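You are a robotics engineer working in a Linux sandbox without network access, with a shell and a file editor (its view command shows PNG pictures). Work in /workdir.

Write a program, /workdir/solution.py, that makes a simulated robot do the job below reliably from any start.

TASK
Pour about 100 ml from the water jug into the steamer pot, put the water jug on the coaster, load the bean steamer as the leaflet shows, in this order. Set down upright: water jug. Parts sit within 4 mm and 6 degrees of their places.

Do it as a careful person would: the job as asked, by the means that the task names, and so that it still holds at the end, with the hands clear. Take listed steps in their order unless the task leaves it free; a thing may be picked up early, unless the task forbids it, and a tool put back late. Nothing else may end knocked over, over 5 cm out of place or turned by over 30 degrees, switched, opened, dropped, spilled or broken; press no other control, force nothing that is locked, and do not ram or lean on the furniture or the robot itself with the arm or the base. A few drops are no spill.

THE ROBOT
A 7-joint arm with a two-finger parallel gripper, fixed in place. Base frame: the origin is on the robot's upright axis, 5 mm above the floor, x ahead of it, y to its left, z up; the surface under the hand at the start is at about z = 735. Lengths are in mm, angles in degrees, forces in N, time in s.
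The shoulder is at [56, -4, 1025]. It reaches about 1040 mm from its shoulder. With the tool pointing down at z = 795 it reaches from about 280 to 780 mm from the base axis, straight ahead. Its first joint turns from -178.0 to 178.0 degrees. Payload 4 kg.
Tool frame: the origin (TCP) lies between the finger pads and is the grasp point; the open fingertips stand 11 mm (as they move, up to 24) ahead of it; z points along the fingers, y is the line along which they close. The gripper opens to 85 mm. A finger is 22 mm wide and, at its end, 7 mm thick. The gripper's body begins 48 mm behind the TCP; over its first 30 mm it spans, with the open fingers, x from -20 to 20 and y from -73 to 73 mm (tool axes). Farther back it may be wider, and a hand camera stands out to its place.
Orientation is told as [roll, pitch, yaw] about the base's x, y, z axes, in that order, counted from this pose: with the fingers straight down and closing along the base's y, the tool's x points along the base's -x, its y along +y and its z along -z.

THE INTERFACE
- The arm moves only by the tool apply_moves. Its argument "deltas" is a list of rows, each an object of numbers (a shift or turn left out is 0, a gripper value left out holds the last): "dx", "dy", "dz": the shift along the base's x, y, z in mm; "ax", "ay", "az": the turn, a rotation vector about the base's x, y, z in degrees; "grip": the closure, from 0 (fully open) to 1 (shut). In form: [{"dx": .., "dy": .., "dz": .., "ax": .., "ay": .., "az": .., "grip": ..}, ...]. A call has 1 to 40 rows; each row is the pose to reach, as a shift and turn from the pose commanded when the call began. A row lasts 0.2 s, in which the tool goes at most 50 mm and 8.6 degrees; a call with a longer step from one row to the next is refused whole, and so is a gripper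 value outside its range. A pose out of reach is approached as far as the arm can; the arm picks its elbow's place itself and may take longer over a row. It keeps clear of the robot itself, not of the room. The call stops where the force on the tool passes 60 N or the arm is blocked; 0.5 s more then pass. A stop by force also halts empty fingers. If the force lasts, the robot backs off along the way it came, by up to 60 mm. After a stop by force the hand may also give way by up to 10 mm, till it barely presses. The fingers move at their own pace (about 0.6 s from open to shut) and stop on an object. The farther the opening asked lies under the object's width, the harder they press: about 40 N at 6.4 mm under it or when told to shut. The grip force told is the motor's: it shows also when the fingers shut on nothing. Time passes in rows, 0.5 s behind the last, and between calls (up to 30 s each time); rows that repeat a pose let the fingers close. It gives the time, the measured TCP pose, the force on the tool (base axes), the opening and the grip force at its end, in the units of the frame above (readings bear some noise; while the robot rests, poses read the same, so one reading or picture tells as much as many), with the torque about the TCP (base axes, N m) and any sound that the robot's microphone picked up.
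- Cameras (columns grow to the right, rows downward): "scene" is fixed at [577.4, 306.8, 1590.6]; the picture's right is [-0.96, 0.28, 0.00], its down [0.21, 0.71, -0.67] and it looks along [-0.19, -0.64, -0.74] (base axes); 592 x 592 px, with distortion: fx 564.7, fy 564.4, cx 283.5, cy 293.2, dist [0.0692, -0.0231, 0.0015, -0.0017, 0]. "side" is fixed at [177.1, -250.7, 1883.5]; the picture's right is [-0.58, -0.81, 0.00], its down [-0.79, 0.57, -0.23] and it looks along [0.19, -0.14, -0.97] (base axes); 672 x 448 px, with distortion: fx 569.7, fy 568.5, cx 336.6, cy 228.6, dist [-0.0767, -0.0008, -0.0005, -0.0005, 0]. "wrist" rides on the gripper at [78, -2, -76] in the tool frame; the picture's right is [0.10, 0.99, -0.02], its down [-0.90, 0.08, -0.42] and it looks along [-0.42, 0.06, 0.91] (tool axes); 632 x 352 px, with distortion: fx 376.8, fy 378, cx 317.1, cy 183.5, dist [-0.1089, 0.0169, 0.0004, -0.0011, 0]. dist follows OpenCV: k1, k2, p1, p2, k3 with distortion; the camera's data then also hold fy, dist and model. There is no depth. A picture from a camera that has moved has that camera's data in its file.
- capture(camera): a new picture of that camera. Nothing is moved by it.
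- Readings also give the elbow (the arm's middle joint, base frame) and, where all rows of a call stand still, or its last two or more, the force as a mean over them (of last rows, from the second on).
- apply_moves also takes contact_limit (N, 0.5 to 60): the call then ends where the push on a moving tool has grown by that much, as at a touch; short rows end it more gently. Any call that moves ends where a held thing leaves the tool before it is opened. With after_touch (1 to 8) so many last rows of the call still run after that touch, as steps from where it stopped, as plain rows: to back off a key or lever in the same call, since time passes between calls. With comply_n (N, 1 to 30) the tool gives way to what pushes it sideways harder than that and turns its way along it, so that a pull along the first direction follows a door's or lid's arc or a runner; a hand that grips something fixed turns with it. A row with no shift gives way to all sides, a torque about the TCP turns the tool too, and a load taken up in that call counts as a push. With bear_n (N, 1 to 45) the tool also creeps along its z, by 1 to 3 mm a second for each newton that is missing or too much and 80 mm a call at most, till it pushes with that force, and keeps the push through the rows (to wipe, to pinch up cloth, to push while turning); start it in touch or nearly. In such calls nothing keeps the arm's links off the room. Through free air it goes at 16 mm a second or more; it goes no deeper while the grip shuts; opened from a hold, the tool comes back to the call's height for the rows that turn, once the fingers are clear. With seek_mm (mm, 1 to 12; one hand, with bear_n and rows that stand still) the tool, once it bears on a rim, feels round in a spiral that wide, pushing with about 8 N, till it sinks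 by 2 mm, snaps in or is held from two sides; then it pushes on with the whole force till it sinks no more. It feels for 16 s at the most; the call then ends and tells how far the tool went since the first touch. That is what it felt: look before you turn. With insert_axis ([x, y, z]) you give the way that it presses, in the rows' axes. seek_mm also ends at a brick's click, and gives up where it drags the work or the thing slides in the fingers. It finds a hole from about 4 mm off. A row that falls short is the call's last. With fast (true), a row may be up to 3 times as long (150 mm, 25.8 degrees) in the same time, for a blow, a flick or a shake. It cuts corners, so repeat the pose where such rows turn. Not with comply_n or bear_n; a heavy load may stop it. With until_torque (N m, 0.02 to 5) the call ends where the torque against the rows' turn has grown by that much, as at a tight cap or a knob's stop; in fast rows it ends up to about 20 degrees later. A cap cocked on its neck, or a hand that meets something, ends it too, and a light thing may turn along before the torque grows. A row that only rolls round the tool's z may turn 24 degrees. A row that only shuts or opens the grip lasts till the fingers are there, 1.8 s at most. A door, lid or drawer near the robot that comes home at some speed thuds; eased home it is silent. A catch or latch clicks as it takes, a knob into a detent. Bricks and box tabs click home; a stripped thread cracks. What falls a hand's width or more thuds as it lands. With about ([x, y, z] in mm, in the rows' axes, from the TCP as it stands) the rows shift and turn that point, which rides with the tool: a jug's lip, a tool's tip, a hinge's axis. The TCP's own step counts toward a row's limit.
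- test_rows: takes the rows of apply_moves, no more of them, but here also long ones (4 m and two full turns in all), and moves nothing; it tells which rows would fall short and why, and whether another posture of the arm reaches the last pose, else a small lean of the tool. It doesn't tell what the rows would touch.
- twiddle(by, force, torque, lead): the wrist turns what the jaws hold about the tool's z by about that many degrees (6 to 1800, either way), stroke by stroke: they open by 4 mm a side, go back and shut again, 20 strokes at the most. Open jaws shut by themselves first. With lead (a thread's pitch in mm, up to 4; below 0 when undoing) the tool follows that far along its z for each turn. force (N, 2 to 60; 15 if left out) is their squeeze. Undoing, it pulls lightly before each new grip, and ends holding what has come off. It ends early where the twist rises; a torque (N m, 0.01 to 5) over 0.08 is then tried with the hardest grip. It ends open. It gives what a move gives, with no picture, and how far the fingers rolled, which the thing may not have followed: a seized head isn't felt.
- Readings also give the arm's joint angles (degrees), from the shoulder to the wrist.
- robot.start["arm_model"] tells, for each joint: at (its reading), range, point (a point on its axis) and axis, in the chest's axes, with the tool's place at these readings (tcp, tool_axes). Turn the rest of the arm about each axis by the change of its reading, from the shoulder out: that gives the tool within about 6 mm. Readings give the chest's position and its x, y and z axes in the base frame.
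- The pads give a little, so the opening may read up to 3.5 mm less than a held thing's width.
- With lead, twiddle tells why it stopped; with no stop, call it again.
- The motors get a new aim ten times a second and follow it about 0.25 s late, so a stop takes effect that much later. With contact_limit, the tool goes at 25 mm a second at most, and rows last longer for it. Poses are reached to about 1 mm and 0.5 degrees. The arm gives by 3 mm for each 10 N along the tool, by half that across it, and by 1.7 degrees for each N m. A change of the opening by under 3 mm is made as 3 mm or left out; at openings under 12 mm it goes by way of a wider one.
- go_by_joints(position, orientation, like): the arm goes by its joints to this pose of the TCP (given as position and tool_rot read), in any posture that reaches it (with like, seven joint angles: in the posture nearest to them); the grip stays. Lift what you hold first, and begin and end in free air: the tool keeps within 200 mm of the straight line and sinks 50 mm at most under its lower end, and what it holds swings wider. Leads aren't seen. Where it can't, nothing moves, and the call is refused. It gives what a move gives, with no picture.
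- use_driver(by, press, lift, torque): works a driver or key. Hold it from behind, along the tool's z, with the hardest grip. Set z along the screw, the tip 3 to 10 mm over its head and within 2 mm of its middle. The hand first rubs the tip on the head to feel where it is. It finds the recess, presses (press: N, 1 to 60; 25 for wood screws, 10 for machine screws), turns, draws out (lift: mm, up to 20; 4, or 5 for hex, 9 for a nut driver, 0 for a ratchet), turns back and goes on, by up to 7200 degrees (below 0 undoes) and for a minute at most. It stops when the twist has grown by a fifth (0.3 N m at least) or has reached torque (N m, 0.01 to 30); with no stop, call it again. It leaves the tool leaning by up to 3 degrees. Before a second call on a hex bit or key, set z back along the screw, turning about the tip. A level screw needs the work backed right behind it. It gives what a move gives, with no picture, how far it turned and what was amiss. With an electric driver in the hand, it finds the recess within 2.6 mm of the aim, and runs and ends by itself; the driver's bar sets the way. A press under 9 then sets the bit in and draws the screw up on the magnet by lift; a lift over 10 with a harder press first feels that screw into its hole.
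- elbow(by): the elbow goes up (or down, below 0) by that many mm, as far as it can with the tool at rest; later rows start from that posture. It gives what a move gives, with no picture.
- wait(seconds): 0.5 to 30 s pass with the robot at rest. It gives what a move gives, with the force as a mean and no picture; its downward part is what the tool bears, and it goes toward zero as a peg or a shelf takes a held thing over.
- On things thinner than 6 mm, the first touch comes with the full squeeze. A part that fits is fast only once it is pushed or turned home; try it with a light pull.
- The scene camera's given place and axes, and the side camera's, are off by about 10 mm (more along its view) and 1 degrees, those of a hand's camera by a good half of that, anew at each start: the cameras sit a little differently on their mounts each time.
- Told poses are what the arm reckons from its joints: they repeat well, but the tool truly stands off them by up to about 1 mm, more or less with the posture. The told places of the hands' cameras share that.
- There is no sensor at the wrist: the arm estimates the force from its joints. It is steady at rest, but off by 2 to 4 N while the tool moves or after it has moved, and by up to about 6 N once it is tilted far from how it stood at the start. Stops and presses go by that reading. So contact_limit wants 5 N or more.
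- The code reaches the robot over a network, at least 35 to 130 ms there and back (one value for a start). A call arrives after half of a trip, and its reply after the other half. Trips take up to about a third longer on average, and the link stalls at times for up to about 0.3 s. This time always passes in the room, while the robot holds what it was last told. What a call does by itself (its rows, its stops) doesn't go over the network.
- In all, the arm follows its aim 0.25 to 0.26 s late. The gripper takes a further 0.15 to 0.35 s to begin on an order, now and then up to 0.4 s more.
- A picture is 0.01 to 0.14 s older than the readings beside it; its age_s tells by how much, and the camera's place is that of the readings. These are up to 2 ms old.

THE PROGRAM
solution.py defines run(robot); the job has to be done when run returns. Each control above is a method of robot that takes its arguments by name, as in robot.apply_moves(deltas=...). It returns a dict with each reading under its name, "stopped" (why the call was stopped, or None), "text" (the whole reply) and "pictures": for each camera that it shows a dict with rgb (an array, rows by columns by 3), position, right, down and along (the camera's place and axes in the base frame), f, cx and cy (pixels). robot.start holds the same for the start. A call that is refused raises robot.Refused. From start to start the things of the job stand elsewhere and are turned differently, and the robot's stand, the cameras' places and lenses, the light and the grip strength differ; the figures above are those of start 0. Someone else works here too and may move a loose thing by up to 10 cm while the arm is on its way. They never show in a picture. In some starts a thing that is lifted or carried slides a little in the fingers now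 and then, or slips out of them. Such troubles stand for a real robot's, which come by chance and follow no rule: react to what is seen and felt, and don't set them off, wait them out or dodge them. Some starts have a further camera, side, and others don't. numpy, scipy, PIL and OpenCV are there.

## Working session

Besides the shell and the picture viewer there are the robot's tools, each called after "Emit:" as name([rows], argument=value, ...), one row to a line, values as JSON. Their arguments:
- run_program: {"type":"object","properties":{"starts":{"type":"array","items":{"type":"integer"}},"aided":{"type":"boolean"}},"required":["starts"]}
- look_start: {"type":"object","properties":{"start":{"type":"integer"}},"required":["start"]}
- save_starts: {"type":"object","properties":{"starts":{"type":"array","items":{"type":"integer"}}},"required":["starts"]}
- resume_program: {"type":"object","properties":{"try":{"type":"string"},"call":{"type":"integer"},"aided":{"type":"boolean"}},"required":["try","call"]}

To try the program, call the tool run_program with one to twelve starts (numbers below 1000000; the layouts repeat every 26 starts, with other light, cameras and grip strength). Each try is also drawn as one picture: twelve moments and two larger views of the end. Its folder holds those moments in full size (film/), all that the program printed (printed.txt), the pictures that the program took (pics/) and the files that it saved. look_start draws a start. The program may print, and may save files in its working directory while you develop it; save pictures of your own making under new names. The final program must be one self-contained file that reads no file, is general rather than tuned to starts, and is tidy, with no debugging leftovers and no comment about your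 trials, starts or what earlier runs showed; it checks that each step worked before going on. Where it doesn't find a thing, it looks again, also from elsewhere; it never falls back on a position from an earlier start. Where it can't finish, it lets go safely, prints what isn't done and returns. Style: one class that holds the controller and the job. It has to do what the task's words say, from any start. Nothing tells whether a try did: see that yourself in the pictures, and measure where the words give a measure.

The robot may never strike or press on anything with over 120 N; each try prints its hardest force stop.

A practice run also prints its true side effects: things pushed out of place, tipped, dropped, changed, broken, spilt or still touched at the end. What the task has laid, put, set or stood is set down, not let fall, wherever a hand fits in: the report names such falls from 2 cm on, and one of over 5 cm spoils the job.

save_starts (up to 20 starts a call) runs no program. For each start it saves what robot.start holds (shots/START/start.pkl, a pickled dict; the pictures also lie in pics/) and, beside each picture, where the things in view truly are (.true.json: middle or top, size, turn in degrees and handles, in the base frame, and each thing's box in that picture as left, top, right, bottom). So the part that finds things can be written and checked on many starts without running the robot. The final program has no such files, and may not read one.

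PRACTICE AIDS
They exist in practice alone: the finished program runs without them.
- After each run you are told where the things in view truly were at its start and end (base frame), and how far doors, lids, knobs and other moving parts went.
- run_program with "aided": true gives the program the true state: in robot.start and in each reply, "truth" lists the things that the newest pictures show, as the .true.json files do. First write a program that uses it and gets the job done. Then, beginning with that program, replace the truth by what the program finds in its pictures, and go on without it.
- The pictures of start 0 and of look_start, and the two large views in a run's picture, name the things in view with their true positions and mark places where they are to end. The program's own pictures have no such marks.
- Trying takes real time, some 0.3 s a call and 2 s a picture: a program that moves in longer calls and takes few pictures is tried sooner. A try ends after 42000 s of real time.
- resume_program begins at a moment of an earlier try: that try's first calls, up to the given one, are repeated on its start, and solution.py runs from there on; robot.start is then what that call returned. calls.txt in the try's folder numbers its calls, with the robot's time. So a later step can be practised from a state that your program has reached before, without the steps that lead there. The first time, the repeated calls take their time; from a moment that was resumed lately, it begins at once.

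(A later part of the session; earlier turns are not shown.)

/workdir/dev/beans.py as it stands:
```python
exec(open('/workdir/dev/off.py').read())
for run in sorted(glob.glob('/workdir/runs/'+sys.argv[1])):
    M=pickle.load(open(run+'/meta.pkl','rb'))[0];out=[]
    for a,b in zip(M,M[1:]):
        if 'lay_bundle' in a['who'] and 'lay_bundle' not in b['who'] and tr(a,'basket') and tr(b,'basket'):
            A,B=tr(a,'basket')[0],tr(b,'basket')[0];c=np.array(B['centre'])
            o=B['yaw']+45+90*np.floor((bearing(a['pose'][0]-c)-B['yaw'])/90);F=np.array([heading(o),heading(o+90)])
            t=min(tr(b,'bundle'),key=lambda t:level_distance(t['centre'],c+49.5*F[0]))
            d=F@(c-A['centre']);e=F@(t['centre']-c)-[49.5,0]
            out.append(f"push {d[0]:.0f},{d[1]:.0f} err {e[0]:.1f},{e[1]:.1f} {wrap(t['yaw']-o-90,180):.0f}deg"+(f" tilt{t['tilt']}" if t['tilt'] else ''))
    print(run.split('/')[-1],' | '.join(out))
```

Emit:
run_program(starts=[78,79,80,83,85,86,87,88,90,93], aided=true)

```text
start 78: the program ran to its end; ended at 805 s after 455 calls; force stops 0; side effects: none; picture: runs/018_start78/film.png
truly, at the start (base frame, mm): water jug middle [230.0, -774.0, 782.0], turned -112.0 degrees; steamer pot middle [445.0, -456.0, 770.0], turned -123.0 degrees; coaster middle [119.0, -694.0, 738.0], turned -101.0 degrees; steamer basket middle [591.0, -297.0, 765.0], turned -108.0 degrees; steamer lid middle [695.0, -135.0, 763.0], turned -127.0 degrees; steamer divider middle [281.0, -637.0, 763.0], turned 150.0 degrees; steamer divider middle [263.0, -662.0, 763.0], turned 150.0 degrees; green bean bundle middle [91.0, -528.0, 746.0], turned -101.0 degrees; green bean bundle middle [293.0, -552.0, 754.0], turned -58.0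 degrees; green bean bundle middle [142.0, -770.0, 746.0], turned 179.0 degrees; green bean bundle middle [163.0, -481.0, 746.0], turned 151.0 degrees
truly, at the end (base frame, mm): water jug middle [108.0, -696.0, 788.0], turned 180.0 degrees; steamer pot middle [445.0, -456.0, 770.0], turned -123.0 degrees; coaster middle [119.0, -694.0, 738.0], turned -101.0 degrees; steamer basket middle [445.0, -457.0, 825.0], turned -123.0 degrees; steamer lid middle [445.0, -457.0, 876.0], turned -168.0 degrees; steamer divider middle [445.0, -456.0, 819.0], turned 57.0 degrees; steamer divider middle [445.0, -456.0, 819.0], turned 147.0 degrees; green bean bundle middle [435.0, -407.0, 810.0], turned 14.0 degrees; green bean bundle middle [394.0, -467.0, 810.0], turned -77.0 degrees; green bean bundle middle [455.0, -506.0, 810.0], turned -167.0 degrees; green bean bundle middle [493.0, -447.0, 810.0], turned 104.0 degrees; leaflet middle [661.0, -611.0, 867.0], turned -130.0 degrees; small cutting board middle [293.0, -617.0, 746.0], turned -120.0 degrees
The water is poured, the jug is on the coaster and the steamer is loaded.

start 79: the program ran to its end; ended at 622 s after 417 calls; force stops 0; side effects: none; picture: runs/018_start79/film.png
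truly, at the start (base frame, mm): water jug middle [671.0, -376.0, 778.0], turned -77.0 degrees; steamer pot middle [625.0, 33.0, 766.0], turned -81.0 degrees; coaster middle [532.0, -361.0, 734.0], turned -105.0 degrees; steamer basket middle [626.0, 219.0, 761.0], turned -108.0 degrees; steamer lid middle [539.0, 430.0, 759.0], turned -110.0 degrees; steamer divider middle [610.0, -184.0, 759.0], turned -174.0 degrees; steamer divider middle [599.0, -226.0, 759.0], turned 173.0 degrees; green bean bundle middle [444.0, -156.0, 742.0], turned -91.0 degrees; green bean bundle middle [545.0, -118.0, 750.0], turned 98.0 degrees; green bean bundle middle [710.0, -119.0, 750.0], turned -48.0 degrees; green bean bundle middle [755.0, -349.0, 742.0], turned 126.0 degrees; small cutting board middle [607.0, -165.0, 742.0], turned -97.0 degrees
truly, at the end (base frame, mm): water jug middle [523.0, -365.0, 784.0], turned -162.0 degrees; steamer pot middle [625.0, 33.0, 766.0], turned -81.0 degrees; coaster middle [532.0, -361.0, 734.0], turned -105.0 degrees; steamer basket middle [626.0, 219.0, 761.0], turned -108.0 degrees; steamer lid middle [539.0, 430.0, 759.0], turned -110.0 degrees; steamer divider middle [610.0, -184.0, 759.0], turned -174.0 degrees; steamer divider middle [599.0, -226.0, 759.0], turned 173.0 degrees; green bean bundle middle [444.0, -156.0, 742.0], turned -91.0 degrees; green bean bundle middle [545.0, -118.0, 750.0], turned 98.0 degrees; green bean bundle middle [710.0, -119.0, 750.0], turned -48.0 degrees; green bean bundle middle [755.0, -349.0, 742.0], turned 126.0 degrees
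Trying to put the jug on the coaster: the coaster isn't in sight.
Trying to put the jug on the coaster: the coaster isn't in sight.
Trying to put the jug on the coaster: the coaster isn't in sight.
Trying to put the jug on the coaster: the coaster isn't in sight.
Not done: put the jug on the coaster; set the basket on the pot; put in the blue divider; put in the yellow divider; lay in the first bundle; lay in the second bundle; lay in the third bundle; lay in the fourth bundle; check the bundles; put on the lid.

start 80: the program ran to its end; ended at 721 s after 417 calls; force stops 0; side effects: none; picture: runs/018_start80/film.png
truly, at the start (base frame, mm): water jug middle [250.0, -777.0, 797.0], turned -151.0 degrees; steamer pot middle [493.0, -457.0, 784.0], turned -136.0 degrees; coaster middle [169.0, -687.0, 752.0], turned -126.0 degrees; steamer basket middle [614.0, -302.0, 779.0], turned -114.0 degrees; steamer lid middle [759.0, -144.0, 777.0], turned -133.0 degrees; steamer divider middle [310.0, -610.0, 777.0], turned 148.0 degrees; steamer divider middle [276.0, -634.0, 777.0], turned 132.0 degrees; green bean bundle middle [381.0, -865.0, 760.0], turned -160.0 degrees; green bean bundle middle [311.0, -243.0, 760.0], turned -175.0 degrees; green bean bundle middle [57.0, -672.0, 760.0], turned 172.0 degrees; green bean bundle middle [187.0, -457.0, 760.0], turned 108.0 degrees
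truly, at the end (base frame, mm): water jug middle [157.0, -690.0, 803.0], turned -176.0 degrees; steamer pot middle [493.0, -457.0, 784.0], turned -136.0 degrees; coaster middle [169.0, -687.0, 752.0], turned -126.0 degrees; steamer basket middle [494.0, -458.0, 839.0], turned -137.0 degrees; steamer lid middle [495.0, -459.0, 890.0], turned -167.0 degrees; steamer divider middle [494.0, -458.0, 833.0], turned 43.0 degrees; steamer divider middle [493.0, -458.0, 833.0], turned 133.0 degrees; green bean bundle middle [443.0, -456.0, 824.0], turned 89.0 degrees; green bean bundle middle [493.0, -508.0, 824.0], turned 179.0 degrees; green bean bundle middle [495.0, -407.0, 824.0], turned -1.0 degrees; green bean bundle middle [546.0, -460.0, 824.0], turned 88.0 degrees; leaflet middle [675.0, -648.0, 882.0], turned -131.0 degrees; small cutting board middle [321.0, -592.0, 760.0], turned -138.0 degrees
The water is poured, the jug is on the coaster and the steamer is loaded.

start 83: the program ran to its end; ended at 609 s after 406 calls; force stops 0; side effects: none; picture: runs/018_start83/film.png
truly, at the start (base frame, mm): water jug middle [207.0, -800.0, 780.0], turned -165.0 degrees; steamer pot middle [427.0, -464.0, 768.0], turned -114.0 degrees; coaster middle [106.0, -687.0, 736.0], turned -141.0 degrees; steamer basket middle [545.0, -301.0, 763.0], turned -126.0 degrees; steamer lid middle [700.0, -169.0, 761.0], turned -121.0 degrees; steamer divider middle [262.0, -607.0, 761.0], turned -41.0 degrees; steamer divider middle [227.0, -630.0, 761.0], turned 123.0 degrees; green bean bundle middle [47.0, -609.0, 744.0], turned 79.0 degrees; green bean bundle middle [-13.0, -713.0, 744.0], turned -106.0 degrees; green bean bundle middle [343.0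, -798.0, 744.0], turned 146.0 degrees; green bean bundle middle [152.0, -647.0, 744.0], turned 142.0 degrees
truly, at the end (base frame, mm): water jug middle [95.0, -687.0, 786.0], turned 179.0 degrees; steamer pot middle [427.0, -464.0, 768.0], turned -114.0 degrees; coaster middle [106.0, -687.0, 736.0], turned -141.0 degrees; steamer basket middle [545.0, -301.0, 763.0], turned -126.0 degrees; steamer lid middle [700.0, -169.0, 761.0], turned -121.0 degrees; steamer divider middle [262.0, -607.0, 761.0], turned -41.0 degrees; steamer divider middle [227.0, -630.0, 761.0], turned 123.0 degrees; green bean bundle middle [47.0, -609.0, 744.0], turned 79.0 degrees; green bean bundle middle [-13.0, -713.0, 744.0], turned -106.0 degrees; green bean bundle middle [343.0, -798.0, 744.0], turned 146.0 degrees; green bean bundle middle [152.0, -647.0, 744.0], turned 142.0 degrees; small cutting board middle [279.0, -596.0, 744.0], turned -147.0 degrees
Trying to put the jug on the coaster: the coaster isn't in sight.
Trying to put the jug on the coaster: the coaster isn't in sight.
Trying to put the jug on the coaster: the coaster isn't in sight.
Trying to put the jug on the coaster: the coaster isn't in sight.
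Not done: put the jug on the coaster; set the basket on the pot; put in the blue divider; put in the yellow divider; lay in the first bundle; lay in the second bundle; lay in the third bundle; lay in the fourth bundle; check the bundles; put on the lid.

start 85: the program ran to its end; ended at 808 s after 450 calls; force stops 0; side effects: spilled 9 ml or g; something was spilt; picture: runs/018_start85/film.png
truly, at the start (base frame, mm): water jug middle [611.0, -493.0, 787.0], turned -124.0 degrees; steamer pot middle [581.0, -99.0, 775.0], turned -88.0 degrees; coaster middle [467.0, -473.0, 743.0], turned -125.0 degrees; steamer basket middle [607.0, 111.0, 770.0], turned -113.0 degrees; steamer lid middle [677.0, 318.0, 768.0], turned -124.0 degrees; steamer divider middle [534.0, -325.0, 768.0], turned 169.0 degrees; steamer divider middle [535.0, -368.0, 768.0], turned 170.0 degrees; green bean bundle middle [380.0, -228.0, 751.0], turned 23.0 degrees; green bean bundle middle [527.0, -563.0, 751.0], turned -95.0 degrees; green bean bundle middle [611.0, -283.0, 759.0], turned 24.0 degrees; green bean bundle middle [702.0, -271.0, 751.0], turned -37.0 degrees
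truly, at the end (base frame, mm): water jug middle [455.0, -477.0, 793.0], turned -164.0 degrees; steamer pot middle [582.0, -99.0, 775.0], turned -88.0 degrees; coaster middle [467.0, -473.0, 743.0], turned -125.0 degrees; steamer basket middle [583.0, -100.0, 830.0], turned -88.0 degrees; steamer lid middle [583.0, -100.0, 881.0], turned -161.0 degrees; steamer divider middle [583.0, -99.0, 824.0], turned 92.0 degrees; steamer divider middle [583.0, -99.0, 824.0], turned -178.0 degrees; green bean bundle middle [617.0, -63.0, 815.0], turned -43.0 degrees; green bean bundle middle [546.0, -66.0, 815.0], turned 47.0 degrees; green bean bundle middle [620.0, -135.0, 815.0], turned 47.0 degrees; green bean bundle middle [549.0, -135.0, 815.0], turned -43.0 degrees; small cutting board middle [551.0, -308.0, 751.0], turned -116.0 degrees; leaflet middle [894.0, -85.0, 872.0], turned -96.0 degrees
The water is poured, the jug is on the coaster and the steamer is loaded.

start 86: the program ran to its end; ended at 815 s after 441 calls; force stops 0; side effects: none; picture: runs/018_start86/film.png
truly, at the start (base frame, mm): water jug middle [648.0, -298.0, 779.0], turned -102.0 degrees; steamer pot middle [674.0, 104.0, 767.0], turned -80.0 degrees; coaster middle [522.0, -262.0, 735.0], turned -83.0 degrees; steamer basket middle [654.0, 284.0, 762.0], turned -92.0 degrees; steamer lid middle [699.0, 519.0, 760.0], turned -69.0 degrees; steamer divider middle [613.0, -106.0, 760.0], turned -10.0 degrees; steamer divider middle [597.0, -159.0, 760.0], turned 171.0 degrees; green bean bundle middle [766.0, -48.0, 743.0], turned 149.0 degrees; green bean bundle middle [838.0, -277.0, 743.0], turned 64.0 degrees; green bean bundle middle [658.0, -40.0, 751.0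], turned 137.0 degrees; green bean bundle middle [463.0, 24.0, 743.0], turned -65.0 degrees
truly, at the end (base frame, mm): water jug middle [512.0, -266.0, 785.0], turned -164.0 degrees; steamer pot middle [675.0, 105.0, 767.0], turned -80.0 degrees; coaster middle [522.0, -263.0, 735.0], turned -83.0 degrees; steamer basket middle [677.0, 105.0, 822.0], turned -80.0 degrees; steamer lid middle [677.0, 105.0, 873.0], turned -98.0 degrees; steamer divider middle [677.0, 106.0, 816.0], turned -80.0 degrees; steamer divider middle [677.0, 106.0, 816.0], turned -170.0 degrees; green bean bundle middle [647.0, 64.0, 807.0], turned -35.0 degrees; green bean bundle middle [705.0, 147.0, 807.0], turned 146.0 degrees; green bean bundle middle [634.0, 134.0, 807.0], turned -124.0 degrees; green bean bundle middle [720.0, 76.0, 807.0], turned 57.0 degrees; leaflet middle [925.0, 63.0, 864.0], turned -95.0 degrees; small cutting board middle [606.0, -99.0, 743.0], turned -99.0 degrees
The water is poured, the jug is on the coaster and the steamer is loaded.

start 87: the program ran to its end; ended at 837 s after 461 calls; force stops 0; side effects: none; picture: runs/018_start87/film.png
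truly, at the start (base frame, mm): water jug middle [629.0, -515.0, 789.0], turned -98.0 degrees; steamer pot middle [592.0, -118.0, 776.0], turned -92.0 degrees; coaster middle [494.0, -465.0, 744.0], turned -108.0 degrees; steamer basket middle [635.0, 76.0, 771.0], turned -109.0 degrees; steamer lid middle [625.0, 316.0, 770.0], turned -121.0 degrees; steamer divider middle [550.0, -316.0, 769.0], turned 166.0 degrees; steamer divider middle [540.0, -357.0, 769.0], turned 166.0 degrees; green bean bundle middle [563.0, -515.0, 753.0], turned -132.0 degrees; green bean bundle middle [378.0, -272.0, 753.0], turned -44.0 degrees; green bean bundle middle [390.0, -443.0, 753.0], turned -167.0 degrees; green bean bundle middle [737.0, -402.0, 753.0], turned 126.0 degrees
truly, at the end (base frame, mm): water jug middle [484.0, -473.0, 795.0], turned -142.0 degrees; steamer pot middle [592.0, -118.0, 776.0], turned -92.0 degrees; coaster middle [494.0, -465.0, 744.0], turned -108.0 degrees; steamer basket middle [591.0, -117.0, 831.0], turned -91.0 degrees; steamer lid middle [591.0, -116.0, 883.0], turned -163.0 degrees; steamer divider middle [592.0, -117.0, 825.0], turned 89.0 degrees; steamer divider middle [592.0, -117.0, 825.0], turned 179.0 degrees; green bean bundle middle [554.0, -151.0, 817.0], turned -45.0 degrees; green bean bundle middle [627.0, -154.0, 817.0], turned 44.0 degrees; green bean bundle middle [555.0, -81.0, 817.0], turned 44.0 degrees; green bean bundle middle [626.0, -83.0, 817.0], turned 135.0 degrees; small cutting board middle [554.0, -297.0, 752.0], turned -104.0 degrees; leaflet middle [869.0, -117.0, 874.0], turned -95.0 degrees
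The water is poured, the jug is on the coaster and the steamer is loaded.

start 88: the program ran to its end; ended at 1106 s after 619 calls; force stops 0; side effects: none; picture: runs/018_start88/film.png
truly, at the start (base frame, mm): water jug middle [728.0, -204.0, 787.0], turned -98.0 degrees; steamer pot middle [602.0, 160.0, 775.0], turned -99.0 degrees; coaster middle [623.0, -227.0, 743.0], turned -65.0 degrees; steamer basket middle [616.0, 362.0, 770.0], turned -83.0 degrees; steamer lid middle [558.0, 589.0, 768.0], turned -102.0 degrees; steamer divider middle [664.0, -50.0, 768.0], turned 177.0 degrees; steamer divider middle [667.0, -103.0, 768.0], turned -169.0 degrees; green bean bundle middle [539.0, -217.0, 751.0], turned -68.0 degrees; green bean bundle middle [629.0, 1.0, 759.0], turned -110.0 degrees; green bean bundle middle [553.0, 18.0, 759.0], turned -174.0 degrees; green bean bundle middle [859.0, -93.0, 751.0], turned 11.0 degrees
truly, at the end (base frame, mm): water jug middle [614.0, -235.0, 793.0], turned -147.0 degrees; steamer pot middle [604.0, 158.0, 775.0], turned -97.0 degrees; coaster middle [623.0, -227.0, 743.0], turned -65.0 degrees; steamer basket middle [604.0, 159.0, 830.0], turned -102.0 degrees; steamer lid middle [616.0, 161.0, 885.0], turned -138.0 degrees; steamer divider middle [605.0, 159.0, 824.0], turned -102.0 degrees; steamer divider middle [604.0, 159.0, 824.0], turned 168.0 degrees; green bean bundle middle [563.0, 134.0, 815.0], turned -57.0 degrees; green bean bundle middle [632.0, 118.0, 815.0], turned 33.0 degrees; green bean bundle middle [579.0, 199.0, 815.0], turned -147.0 degrees; green bean bundle middle [646.0, 186.0, 815.0], turned -56.0 degrees; small cutting board middle [654.0, -30.0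, 751.0], turned -80.0 degrees; leaflet middle [890.0, 244.0, 872.0], turned -87.0 degrees
Trying to check the bundles: the hand met something on its way to the first bundle.
Trying to put on the lid: the lid sits askew.
Trying to put on the lid: the lid sits askew.
Trying to put on the lid: the lid sits askew.
Trying to put on the lid: the lid sits askew.
Not done: put on the lid.

start 90: the program ran to its end; ended at 882 s after 511 calls; force stops 0; side effects: none; picture: runs/018_start90/film.png
truly, at the start (base frame, mm): water jug middle [637.0, -487.0, 784.0], turned -91.0 degrees; steamer pot middle [630.0, -86.0, 772.0], turned -85.0 degrees; coaster middle [496.0, -454.0, 740.0], turned -84.0 degrees; steamer basket middle [604.0, 102.0, 767.0], turned -86.0 degrees; steamer lid middle [639.0, 340.0, 765.0], turned -84.0 degrees; steamer divider middle [558.0, -300.0, 765.0], turned -175.0 degrees; steamer divider middle [562.0, -342.0, 765.0], turned -175.0 degrees; green bean bundle middle [463.0, -223.0, 756.0], turned -13.0 degrees; green bean bundle middle [774.0, -345.0, 748.0], turned -10.0 degrees; green bean bundle middle [343.0, -246.0, 748.0], turned -100.0 degrees; green bean bundle middle [684.0, -225.0, 748.0], turned -1.0 degrees
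truly, at the end (base frame, mm): water jug middle [486.0, -458.0, 790.0], turned -161.0 degrees; steamer pot middle [630.0, -86.0, 772.0], turned -85.0 degrees; coaster middle [497.0, -455.0, 740.0], turned -85.0 degrees; steamer basket middle [631.0, -84.0, 827.0], turned -85.0 degrees; steamer lid middle [642.0, -85.0, 882.0], turned -123.0 degrees; steamer divider middle [631.0, -84.0, 821.0], turned 95.0 degrees; steamer divider middle [631.0, -84.0, 821.0], turned -175.0 degrees; green bean bundle middle [669.0, -117.0, 812.0], turned 49.0 degrees; green bean bundle middle [599.0, -121.0, 812.0], turned -40.0 degrees; green bean bundle middle [664.0, -45.0, 812.0], turned -41.0 degrees; green bean bundle middle [592.0, -51.0, 812.0], turned 50.0 degrees; leaflet middle [886.0, -101.0, 869.0], turned -93.0 degrees; small cutting board middle [555.0, -275.0, 748.0], turned -84.0 degrees
Trying to put in the blue divider: it slipped out of the fingers.
Trying to put on the lid: the lid sits askew.
Trying to put on the lid: the lid isn't where it was seen.
Trying to put on the lid: the lid isn't where it was seen.
Trying to put on the lid: the lid isn't where it was seen.
Not done: put on the lid.

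start 93: the program ran to its end; ended at 1071 s after 600 calls; force stops 0; side effects: none; picture: runs/018_start93/film.png
truly, at the start (base frame, mm): water jug middle [679.0, -436.0, 784.0], turned -70.0 degrees; steamer pot middle [661.0, -34.0, 772.0], turned -113.0 degrees; coaster middle [521.0, -433.0, 740.0], turned -117.0 degrees; steamer basket middle [649.0, 172.0, 767.0], turned -87.0 degrees; steamer lid middle [677.0, 376.0, 765.0], turned -85.0 degrees; steamer divider middle [600.0, -265.0, 765.0], turned 170.0 degrees; steamer divider middle [592.0, -306.0, 765.0], turned 170.0 degrees; green bean bundle middle [423.0, -248.0, 748.0], turned -140.0 degrees; green bean bundle middle [478.0, -76.0, 748.0], turned -85.0 degrees; green bean bundle middle [772.0, -308.0, 748.0], turned 171.0 degrees; green bean bundle middle [733.0, -164.0, 748.0], turned 1.0 degrees; small cutting board middle [603.0, -245.0, 748.0], turned -100.0 degrees
truly, at the end (base frame, mm): water jug middle [511.0, -438.0, 790.0], turned -158.0 degrees; steamer pot middle [661.0, -30.0, 772.0], turned -116.0 degrees; coaster middle [521.0, -434.0, 740.0], turned -117.0 degrees; steamer basket middle [661.0, -31.0, 827.0], turned -113.0 degrees; steamer lid middle [662.0, -30.0, 878.0], turned -119.0 degrees; steamer divider middle [661.0, -31.0, 821.0], turned -113.0 degrees; steamer divider middle [661.0, -31.0, 821.0], turned 157.0 degrees; green bean bundle middle [679.0, -77.0, 812.0], turned -159.0 degrees; green bean bundle middle [614.0, -50.0, 812.0], turned -66.0 degrees; green bean bundle middle [707.0, -12.0, 812.0], turned 112.0 degrees; green bean bundle middle [643.0, 13.0, 812.0], turned 21.0 degrees; small cutting board middle [602.0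, -238.0, 748.0], turned -100.0 degrees; leaflet middle [935.0, -21.0, 870.0], turned -94.0 degrees
Trying to put in the blue divider: it slipped out of the fingers.
The water is poured, the jug is on the coaster and the steamer is loaded.
```

```bash
cd /workdir; for s in 79 83; do awk '/===== 3/,/PRINT Trying/' runs/018_start$s/log.txt | grep -E '^  =|PIC' | head -14 | dev/f 170; done; echo; awk '/===== 2/,/===== 3/' runs/018_start85/log.txt | tail -32 | cut -c1-200
```

```text
#158 PIC36 park_jug/glance/snap
 = INHAND jug [0.5 0.4 0.5] tilt 0
#162 PIC37 park_jug/snap
 = INHAND jug [-0.1 0.2 0.8] tilt 0
 = seen_in_hand jug <[ 531. -360.2 772.1] -162.2 q0.39> 
 = lower 0.57 
#171 PIC38 park_jug/locate/inspect_round/look/picture_from/snap
 = inspect_round jug (<[ 533.1 -361.2 736.4] 198.4 q0.45>, view) err [-0.6 0.3 -0.6] 0.4 tilt 0
 = park_jug settle <[ 528.5 -358.1 730.4] 0.0 q0.26> moved [-3.9 3.2 0. ] 0.0
#175 PIC39 park_jug/take_jug/locate/inspect_round/look/picture_from/snap
 = inspect_round coaster (None, view) 
#179 PIC40 park_jug/take_jug/locate/places_to_try/survey/picture_from/snap
#182 PIC41 park_jug/take_jug/locate/places_to_try/survey/picture_from/snap
#184 PIC42 park_jug/take_jug/locate/places_to_try/survey/picture_from/snap
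#134 PIC34 park_jug/glance/snap
 = INHAND jug [-0.5 -0.8 0.5] tilt 0
#137 PIC35 park_jug/snap
 = INHAND jug [ 0.2 -0.2 0.3] tilt 1
 = seen_in_hand jug <[ 107.9 -688.5 773. ] 179.4 q0.36> 
 = lower -0.50 
#146 PIC36 park_jug/locate/inspect_round/look/picture_from/snap
 = inspect_round jug (<[ 106.1 -687.3 738.5] 179.4 q0.53>, view) err [-0.2 -0.1 -0.5] 0.4 tilt 0
 = park_jug settle <[ 103.8 -693.4 732.5] 0.0 q0.25> moved [-2.8 -5.1 0. ] 0.0
#149 PIC37 park_jug/take_jug/locate/inspect_round/look/picture_from/snap
 = inspect_round coaster (None, view) 
#153 PIC38 park_jug/take_jug/locate/places_to_try/survey/picture_from/snap
#155 PIC39 park_jug/take_jug/locate/places_to_try/survey/picture_from/snap
#157 PIC40 park_jug/take_jug/locate/places_to_try/survey/picture_from/snap

#135 pour/tip_jug t 238.9 [501.2, -127.0, 901.0] [-7.0, 65.7, 112.6] F [-0.3, -4.8, -0.8] w 9.6 74.8 q [26, 41, 7, 131, -84, -60, 4]   
#136 pour/tip_jug t 241.5 [501.2, -127.1, 901.6] [-7.8, 65.6, 111.8] F [-0.1, -4.5, -1.2] w 9.6 74.7 q [26, 41, 7, 131, -84, -60, 4]   
#137 PIC34 pour/snap
  = INHAND SLID jug [-3.8  1.  -5.3] tilt 1
#138 pour/glance/travel/sweep t 245.3 [549.2, 135.7, 950.3] [-7.2, 65.4, 136.4] F [0.4, -6.1, -0.1] w 9.6 74.6 q [46, 37, -3, 115, -96, -68, 25]   
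#139 PIC35 pour/glance/snap
  = INHAND SLID jug [-4.3  1.  -5.2] tilt 1
  = seen_in_hand jug <[ 560.5 -100.8  845.4] -151.8 q0.35> 
  = seen_in_hand jug <[592.9 183.5 893.5] -127.1 q0.37> 
  = pour water_volume 32.93 
#140 pour/bring_jug_over_pot/glance/travel/sweep t 247.0 [549.3, 135.5, 949.5] [-7.8, 65.6, 135.8] F [0.8, -5.9, 0.1] w 9.6 74.8 q [46, 37, -3, 116, -95, -68, 25]   
#141 PIC36 pour/bring_jug_over_pot/glance/snap
  = INHAND SLID jug [-3.9  1.  -5.7] tilt 1
  = seen_in_hand jug <[592.2 183.5 893.6] -127.2 q0.38> 
#142 pour/bring_jug_over_pot/travel/sweep t 251.2 [506.4, -134.6, 905.8] [-7.6, 65.5, 112.3] F [0.9, -3.5, -1.5] w 9.6 74.5 q [24, 40, 6, 131, -83, -60, 5]   
#143 pour/bring_jug_over_pot/travel/glide t 252.1 [506.0, -133.5, 901.1] [-7.7, 65.5, 112.3] F [0.5, -4.7, -1.5] w 9.6 74.9 q [24, 41, 6, 131, -82, -60, 4]   
#144 PIC37 pour/bring_jug_over_pot/snap
  = INHAND SLID jug [-4.2  0.7 -4.9] tilt 1
  = bring_jug_over_pot settle <[579.1 -96.7 740.3] 1.8 q0.25> moved [-1.2  1.7  0. ] 0.0
#145 pour/tip_jug t 256.4 [515.4, -128.6, 911.4] [69.1, 37.9, 177.5] F [-1.5, -4.8, -2.0] w 9.6 74.1 q [26, 50, 6, 109, -108, -74, 71]   
#146 pour/tip_jug t 264.2 [515.3, -128.7, 911.9] [69.9, 37.3, 178.2] F [0.2, -4.0, 0.0] w 9.6 74.7 q [26, 50, 6, 109, -108, -74, 72]   
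#147 pour/tip_jug t 268.8 [506.3, -134.0, 901.5] [-7.2, 65.5, 112.6] F [-0.3, -4.8, -1.2] w 9.6 74.8 q [25, 41, 8, 130, -83, -59, 4]   
#148 pour/tip_jug t 271.4 [506.3, -134.1, 901.3] [-7.1, 65.5, 112.7] F [-0.2, -4.8, -1.2] w 9.6 74.5 q [25, 41, 8, 130, -82, -59, 4]   
#149 PIC38 pour/snap
  = INHAND SLID jug [-4.1  1.1 -4.9] tilt 1
#150 pour/glance/travel/sweep t 275.3 [549.1, 135.9, 949.7] [-7.9, 65.6, 135.9] F [0.3, -4.6, -0.1] w 9.6 74.7 q [47, 37, -2, 116, -95, -67, 25]   
#151 PIC39 pour/glance/snap
  = INHAND SLID jug [-3.9  1.2 -5.1] tilt 1
  = seen_in_hand jug <[ 565.9 -108.   844.4] -151.8 q0.34> 
  = seen_in_hand jug <[590.9 183.5 894.2] -126.6 q0.39> 
  = pour water_volume 91.26 
===== 3 put the jug on the coaster call 151
```

```bash
cd /workdir; for s in 88 90; do awk '/===== 12/,0' runs/018_start$s/log.txt | grep -E '^  =|PRINT' | head -20 | dev/f 170; echo; done; python3 dev/beans.py '018*'; grep -B2 'PRINT.*slipped' runs/018*/log.txt | dev/f 170
```

```text
 = inspect_round lid (<[558.5 589.1 738.8] 0.0 q0.75>, view) err [ 0.5 0.1 -1.2] 12.0 tilt 0
 = choose lid (49.76, 16) 
 = take lid None <[558.4 589.3 738.8] 0.0 q0.76>err [ 0.4 0.3 -1.2] 12.0 tilt 0
 = INHAND SLID lid [-3. -1.1 4.3] tilt 4
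 = close_lid fit_divided_basket <[604.9 158.1 798.8] 167.2 q0.33> 
 = seen_in_hand lid <[596.6 154.9 866.9] -33.4 q0.54> 
 = lower -1.73 
 = lower 5.66 
 = press 5.66 
 = inspect_round lid (<[616.6 163.4 856.5] 0.0 q0.56>, view) err [ 5.6 2.4 12.5] -44.0 tilt 8
PRINT Trying to put on the lid: the lid sits askew.
 = inspect_round lid (<[616.9 163.8 856.5] 0.0 q0.56>, view) err [ 5.9 2.8 12.5] -44.0 tilt 8
 = choose lid (16.39, 0) 
 = take lid None <[613.4 162.4 856.5] 0.0 q0.54>err [ 2.4 1.4 12.5] -44.0 tilt 8
 = INHAND lid [ 0.7 -1.4 0.5] tilt 8
 = close_lid fit_divided_basket <[604.8 157.8 798.8] 167.8 q0.34> 
 = seen_in_hand lid <[591.2 154.7 873. ] 4.2 q0.48> 
 = lower -0.96 
 = lower 5.46 
 = press 5.46 

 = inspect_round lid (<[639.5 340.5 736. ] 0.0 q0.71>, view) err [ 0.5 0.5 -1. ] -6.0 tilt 0
 = choose lid (30.43, 0) 
 = take lid None <[639.3 339.6 736. ] 0.0 q0.71>err [ 0.3 -0.4 -1. ] -6.0 tilt 0
 = INHAND lid [-0.4 -0.5 2.3] tilt 2
 = close_lid fit_divided_basket <[629.9 -84.4 796. ] 5.2 q0.31> 
 = seen_in_hand lid <[618.4 -82.5 868.3] -36.9 q0.56> 
 = lower -1.34 
 = lower 4.96 
 = press 4.96 
 = inspect_round lid (<[637.4 -85. 853. ] 0.0 q0.57>, view) err [-4.6 -0. 18. ] 33.0 tilt 10
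PRINT Trying to put on the lid: the lid sits askew.
 = inspect_round lid (<[637.5 -84.7 853. ] 0.0 q0.56>, view) err [-4.5 0.3 18. ] 33.0 tilt 10
 = choose lid (-8.35, 0) 
PRINT Trying to put on the lid: the lid isn't where it was seen.
 = inspect_round lid (<[637.4 -84.7 853. ] 0.0 q0.56>, view) err [-4.6 0.3 18. ] 33.0 tilt 10
 = choose lid (-8.35, 0) 
PRINT Trying to put on the lid: the lid isn't where it was seen.
 = inspect_round lid (<[637.4 -84.7 853. ] 0.0 q0.56>, view) err [-4.6 0.3 18. ] 33.0 tilt 10
 = choose lid (-8.35, 0) 
PRINT Trying to put on the lid: the lid isn't where it was seen.

018_start78 push 1,1 err 1.7,0.4 0deg | push 0,0 err 0.5,-0.4 0deg tilt120 | push 0,0 err 1.5,-0.6 0deg | push 0,0 err 2.0,-2.8 1deg | push 0,0 err -2.8,-1.7 0deg
018_start79 
018_start80 push 1,0 err 1.5,-1.1 0deg | push 0,0 err 0.5,-0.1 0deg | push 0,0 err 1.5,-0.1 0deg | push 1,0 err 2.5,-1.1 -1deg
018_start83 
018_start85 push -1,-1 err 0.7,0.4 0deg | push 0,0 err 0.1,1.1 0deg | push 0,0 err 1.4,-0.4 0deg | push 0,0 err -0.7,-1.0 0deg
018_start86 push 0,0 err 1.5,0.3 1deg | push 0,0 err 2.4,0.9 1deg | push 0,0 err 2.4,0.9 2deg | push -1,1 err 1.3,-1.1 0deg
018_start87 push 2,-1 err 2.1,0.2 0deg tilt180 | push -1,1 err 2.1,0.2 0deg | push 1,1 err 1.4,0.9 0deg | push 0,0 err 2.1,0.2 1deg
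018_start88 push 0,0 err 1.3,0.2 0deg tilt120 | push 4,-0 err -2.3,0.0 -3deg | push 0,0 err -0.4,1.2 0deg | push 1,-1 err -2.3,0.0 0deg | push 0,0 err 0.4,0.6 2deg | push 0,0 err -0.6,-1.1 0deg tilt120
018_start90 push 0,0 err 0.8,-0.9 -1deg | push 0,0 err 1.6,-0.2 0deg | push 1,1 err 0.2,-0.1 -1deg | push 0,0 err -2.0,-0.6 0deg
018_start93 push 0,0 err 1.2,0.0 0deg | push 0,0 err 3.4,0.2 -1deg | push 0,0 err 0.8,-0.9 0deg | push -1,0 err -2.0,0.2 0deg | push 1,4 err 0.6,-4.1 0deg | push 0,0 err 0.3,0.4 0deg | push 0,0 err -0.1,-0.5 -1deg | push 0,0 err -2.0,0.2 -1deg
runs/018_start90/log.txt-#244 travel/glide t 431.8 [574.5, -298.1, 951.2] [0.1, 0.1, -174.2] F [-0.9, -0.3, -0.6] w 4.1 20.3 
runs/018_start90/log.txt-#245 travel/sweep t 433.6 [604.1, -228.6, 951.2] [0.1, 0.1, 152.4] F [-1.3, -0.4, -0.4] w 0.0 19.1 STOP stopped in row 6: the held thing left the
runs/018_start90/log.txt:PRINT Trying to put in the blue divider: it slipped out of the fingers.
--
runs/018_start93/log.txt-#238 travel/glide t 435.0 [614.7, -268.1, 951.5] [-0.3, -0.2, 169.8] F [1.2, 0.9, 0.2] w 4.0 91.4 
runs/018_start93/log.txt-#239 travel/sweep t 436.6 [642.5, -191.4, 951.0] [-0.2, -0.3, -165.6] F [-0.4, 2.7, 0.8] w 0.0 76.2 STOP stopped in row 5: the held thing left th
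runs/018_start93/log.txt:PRINT Trying to put in the blue divider: it slipped out of the fingers.
```

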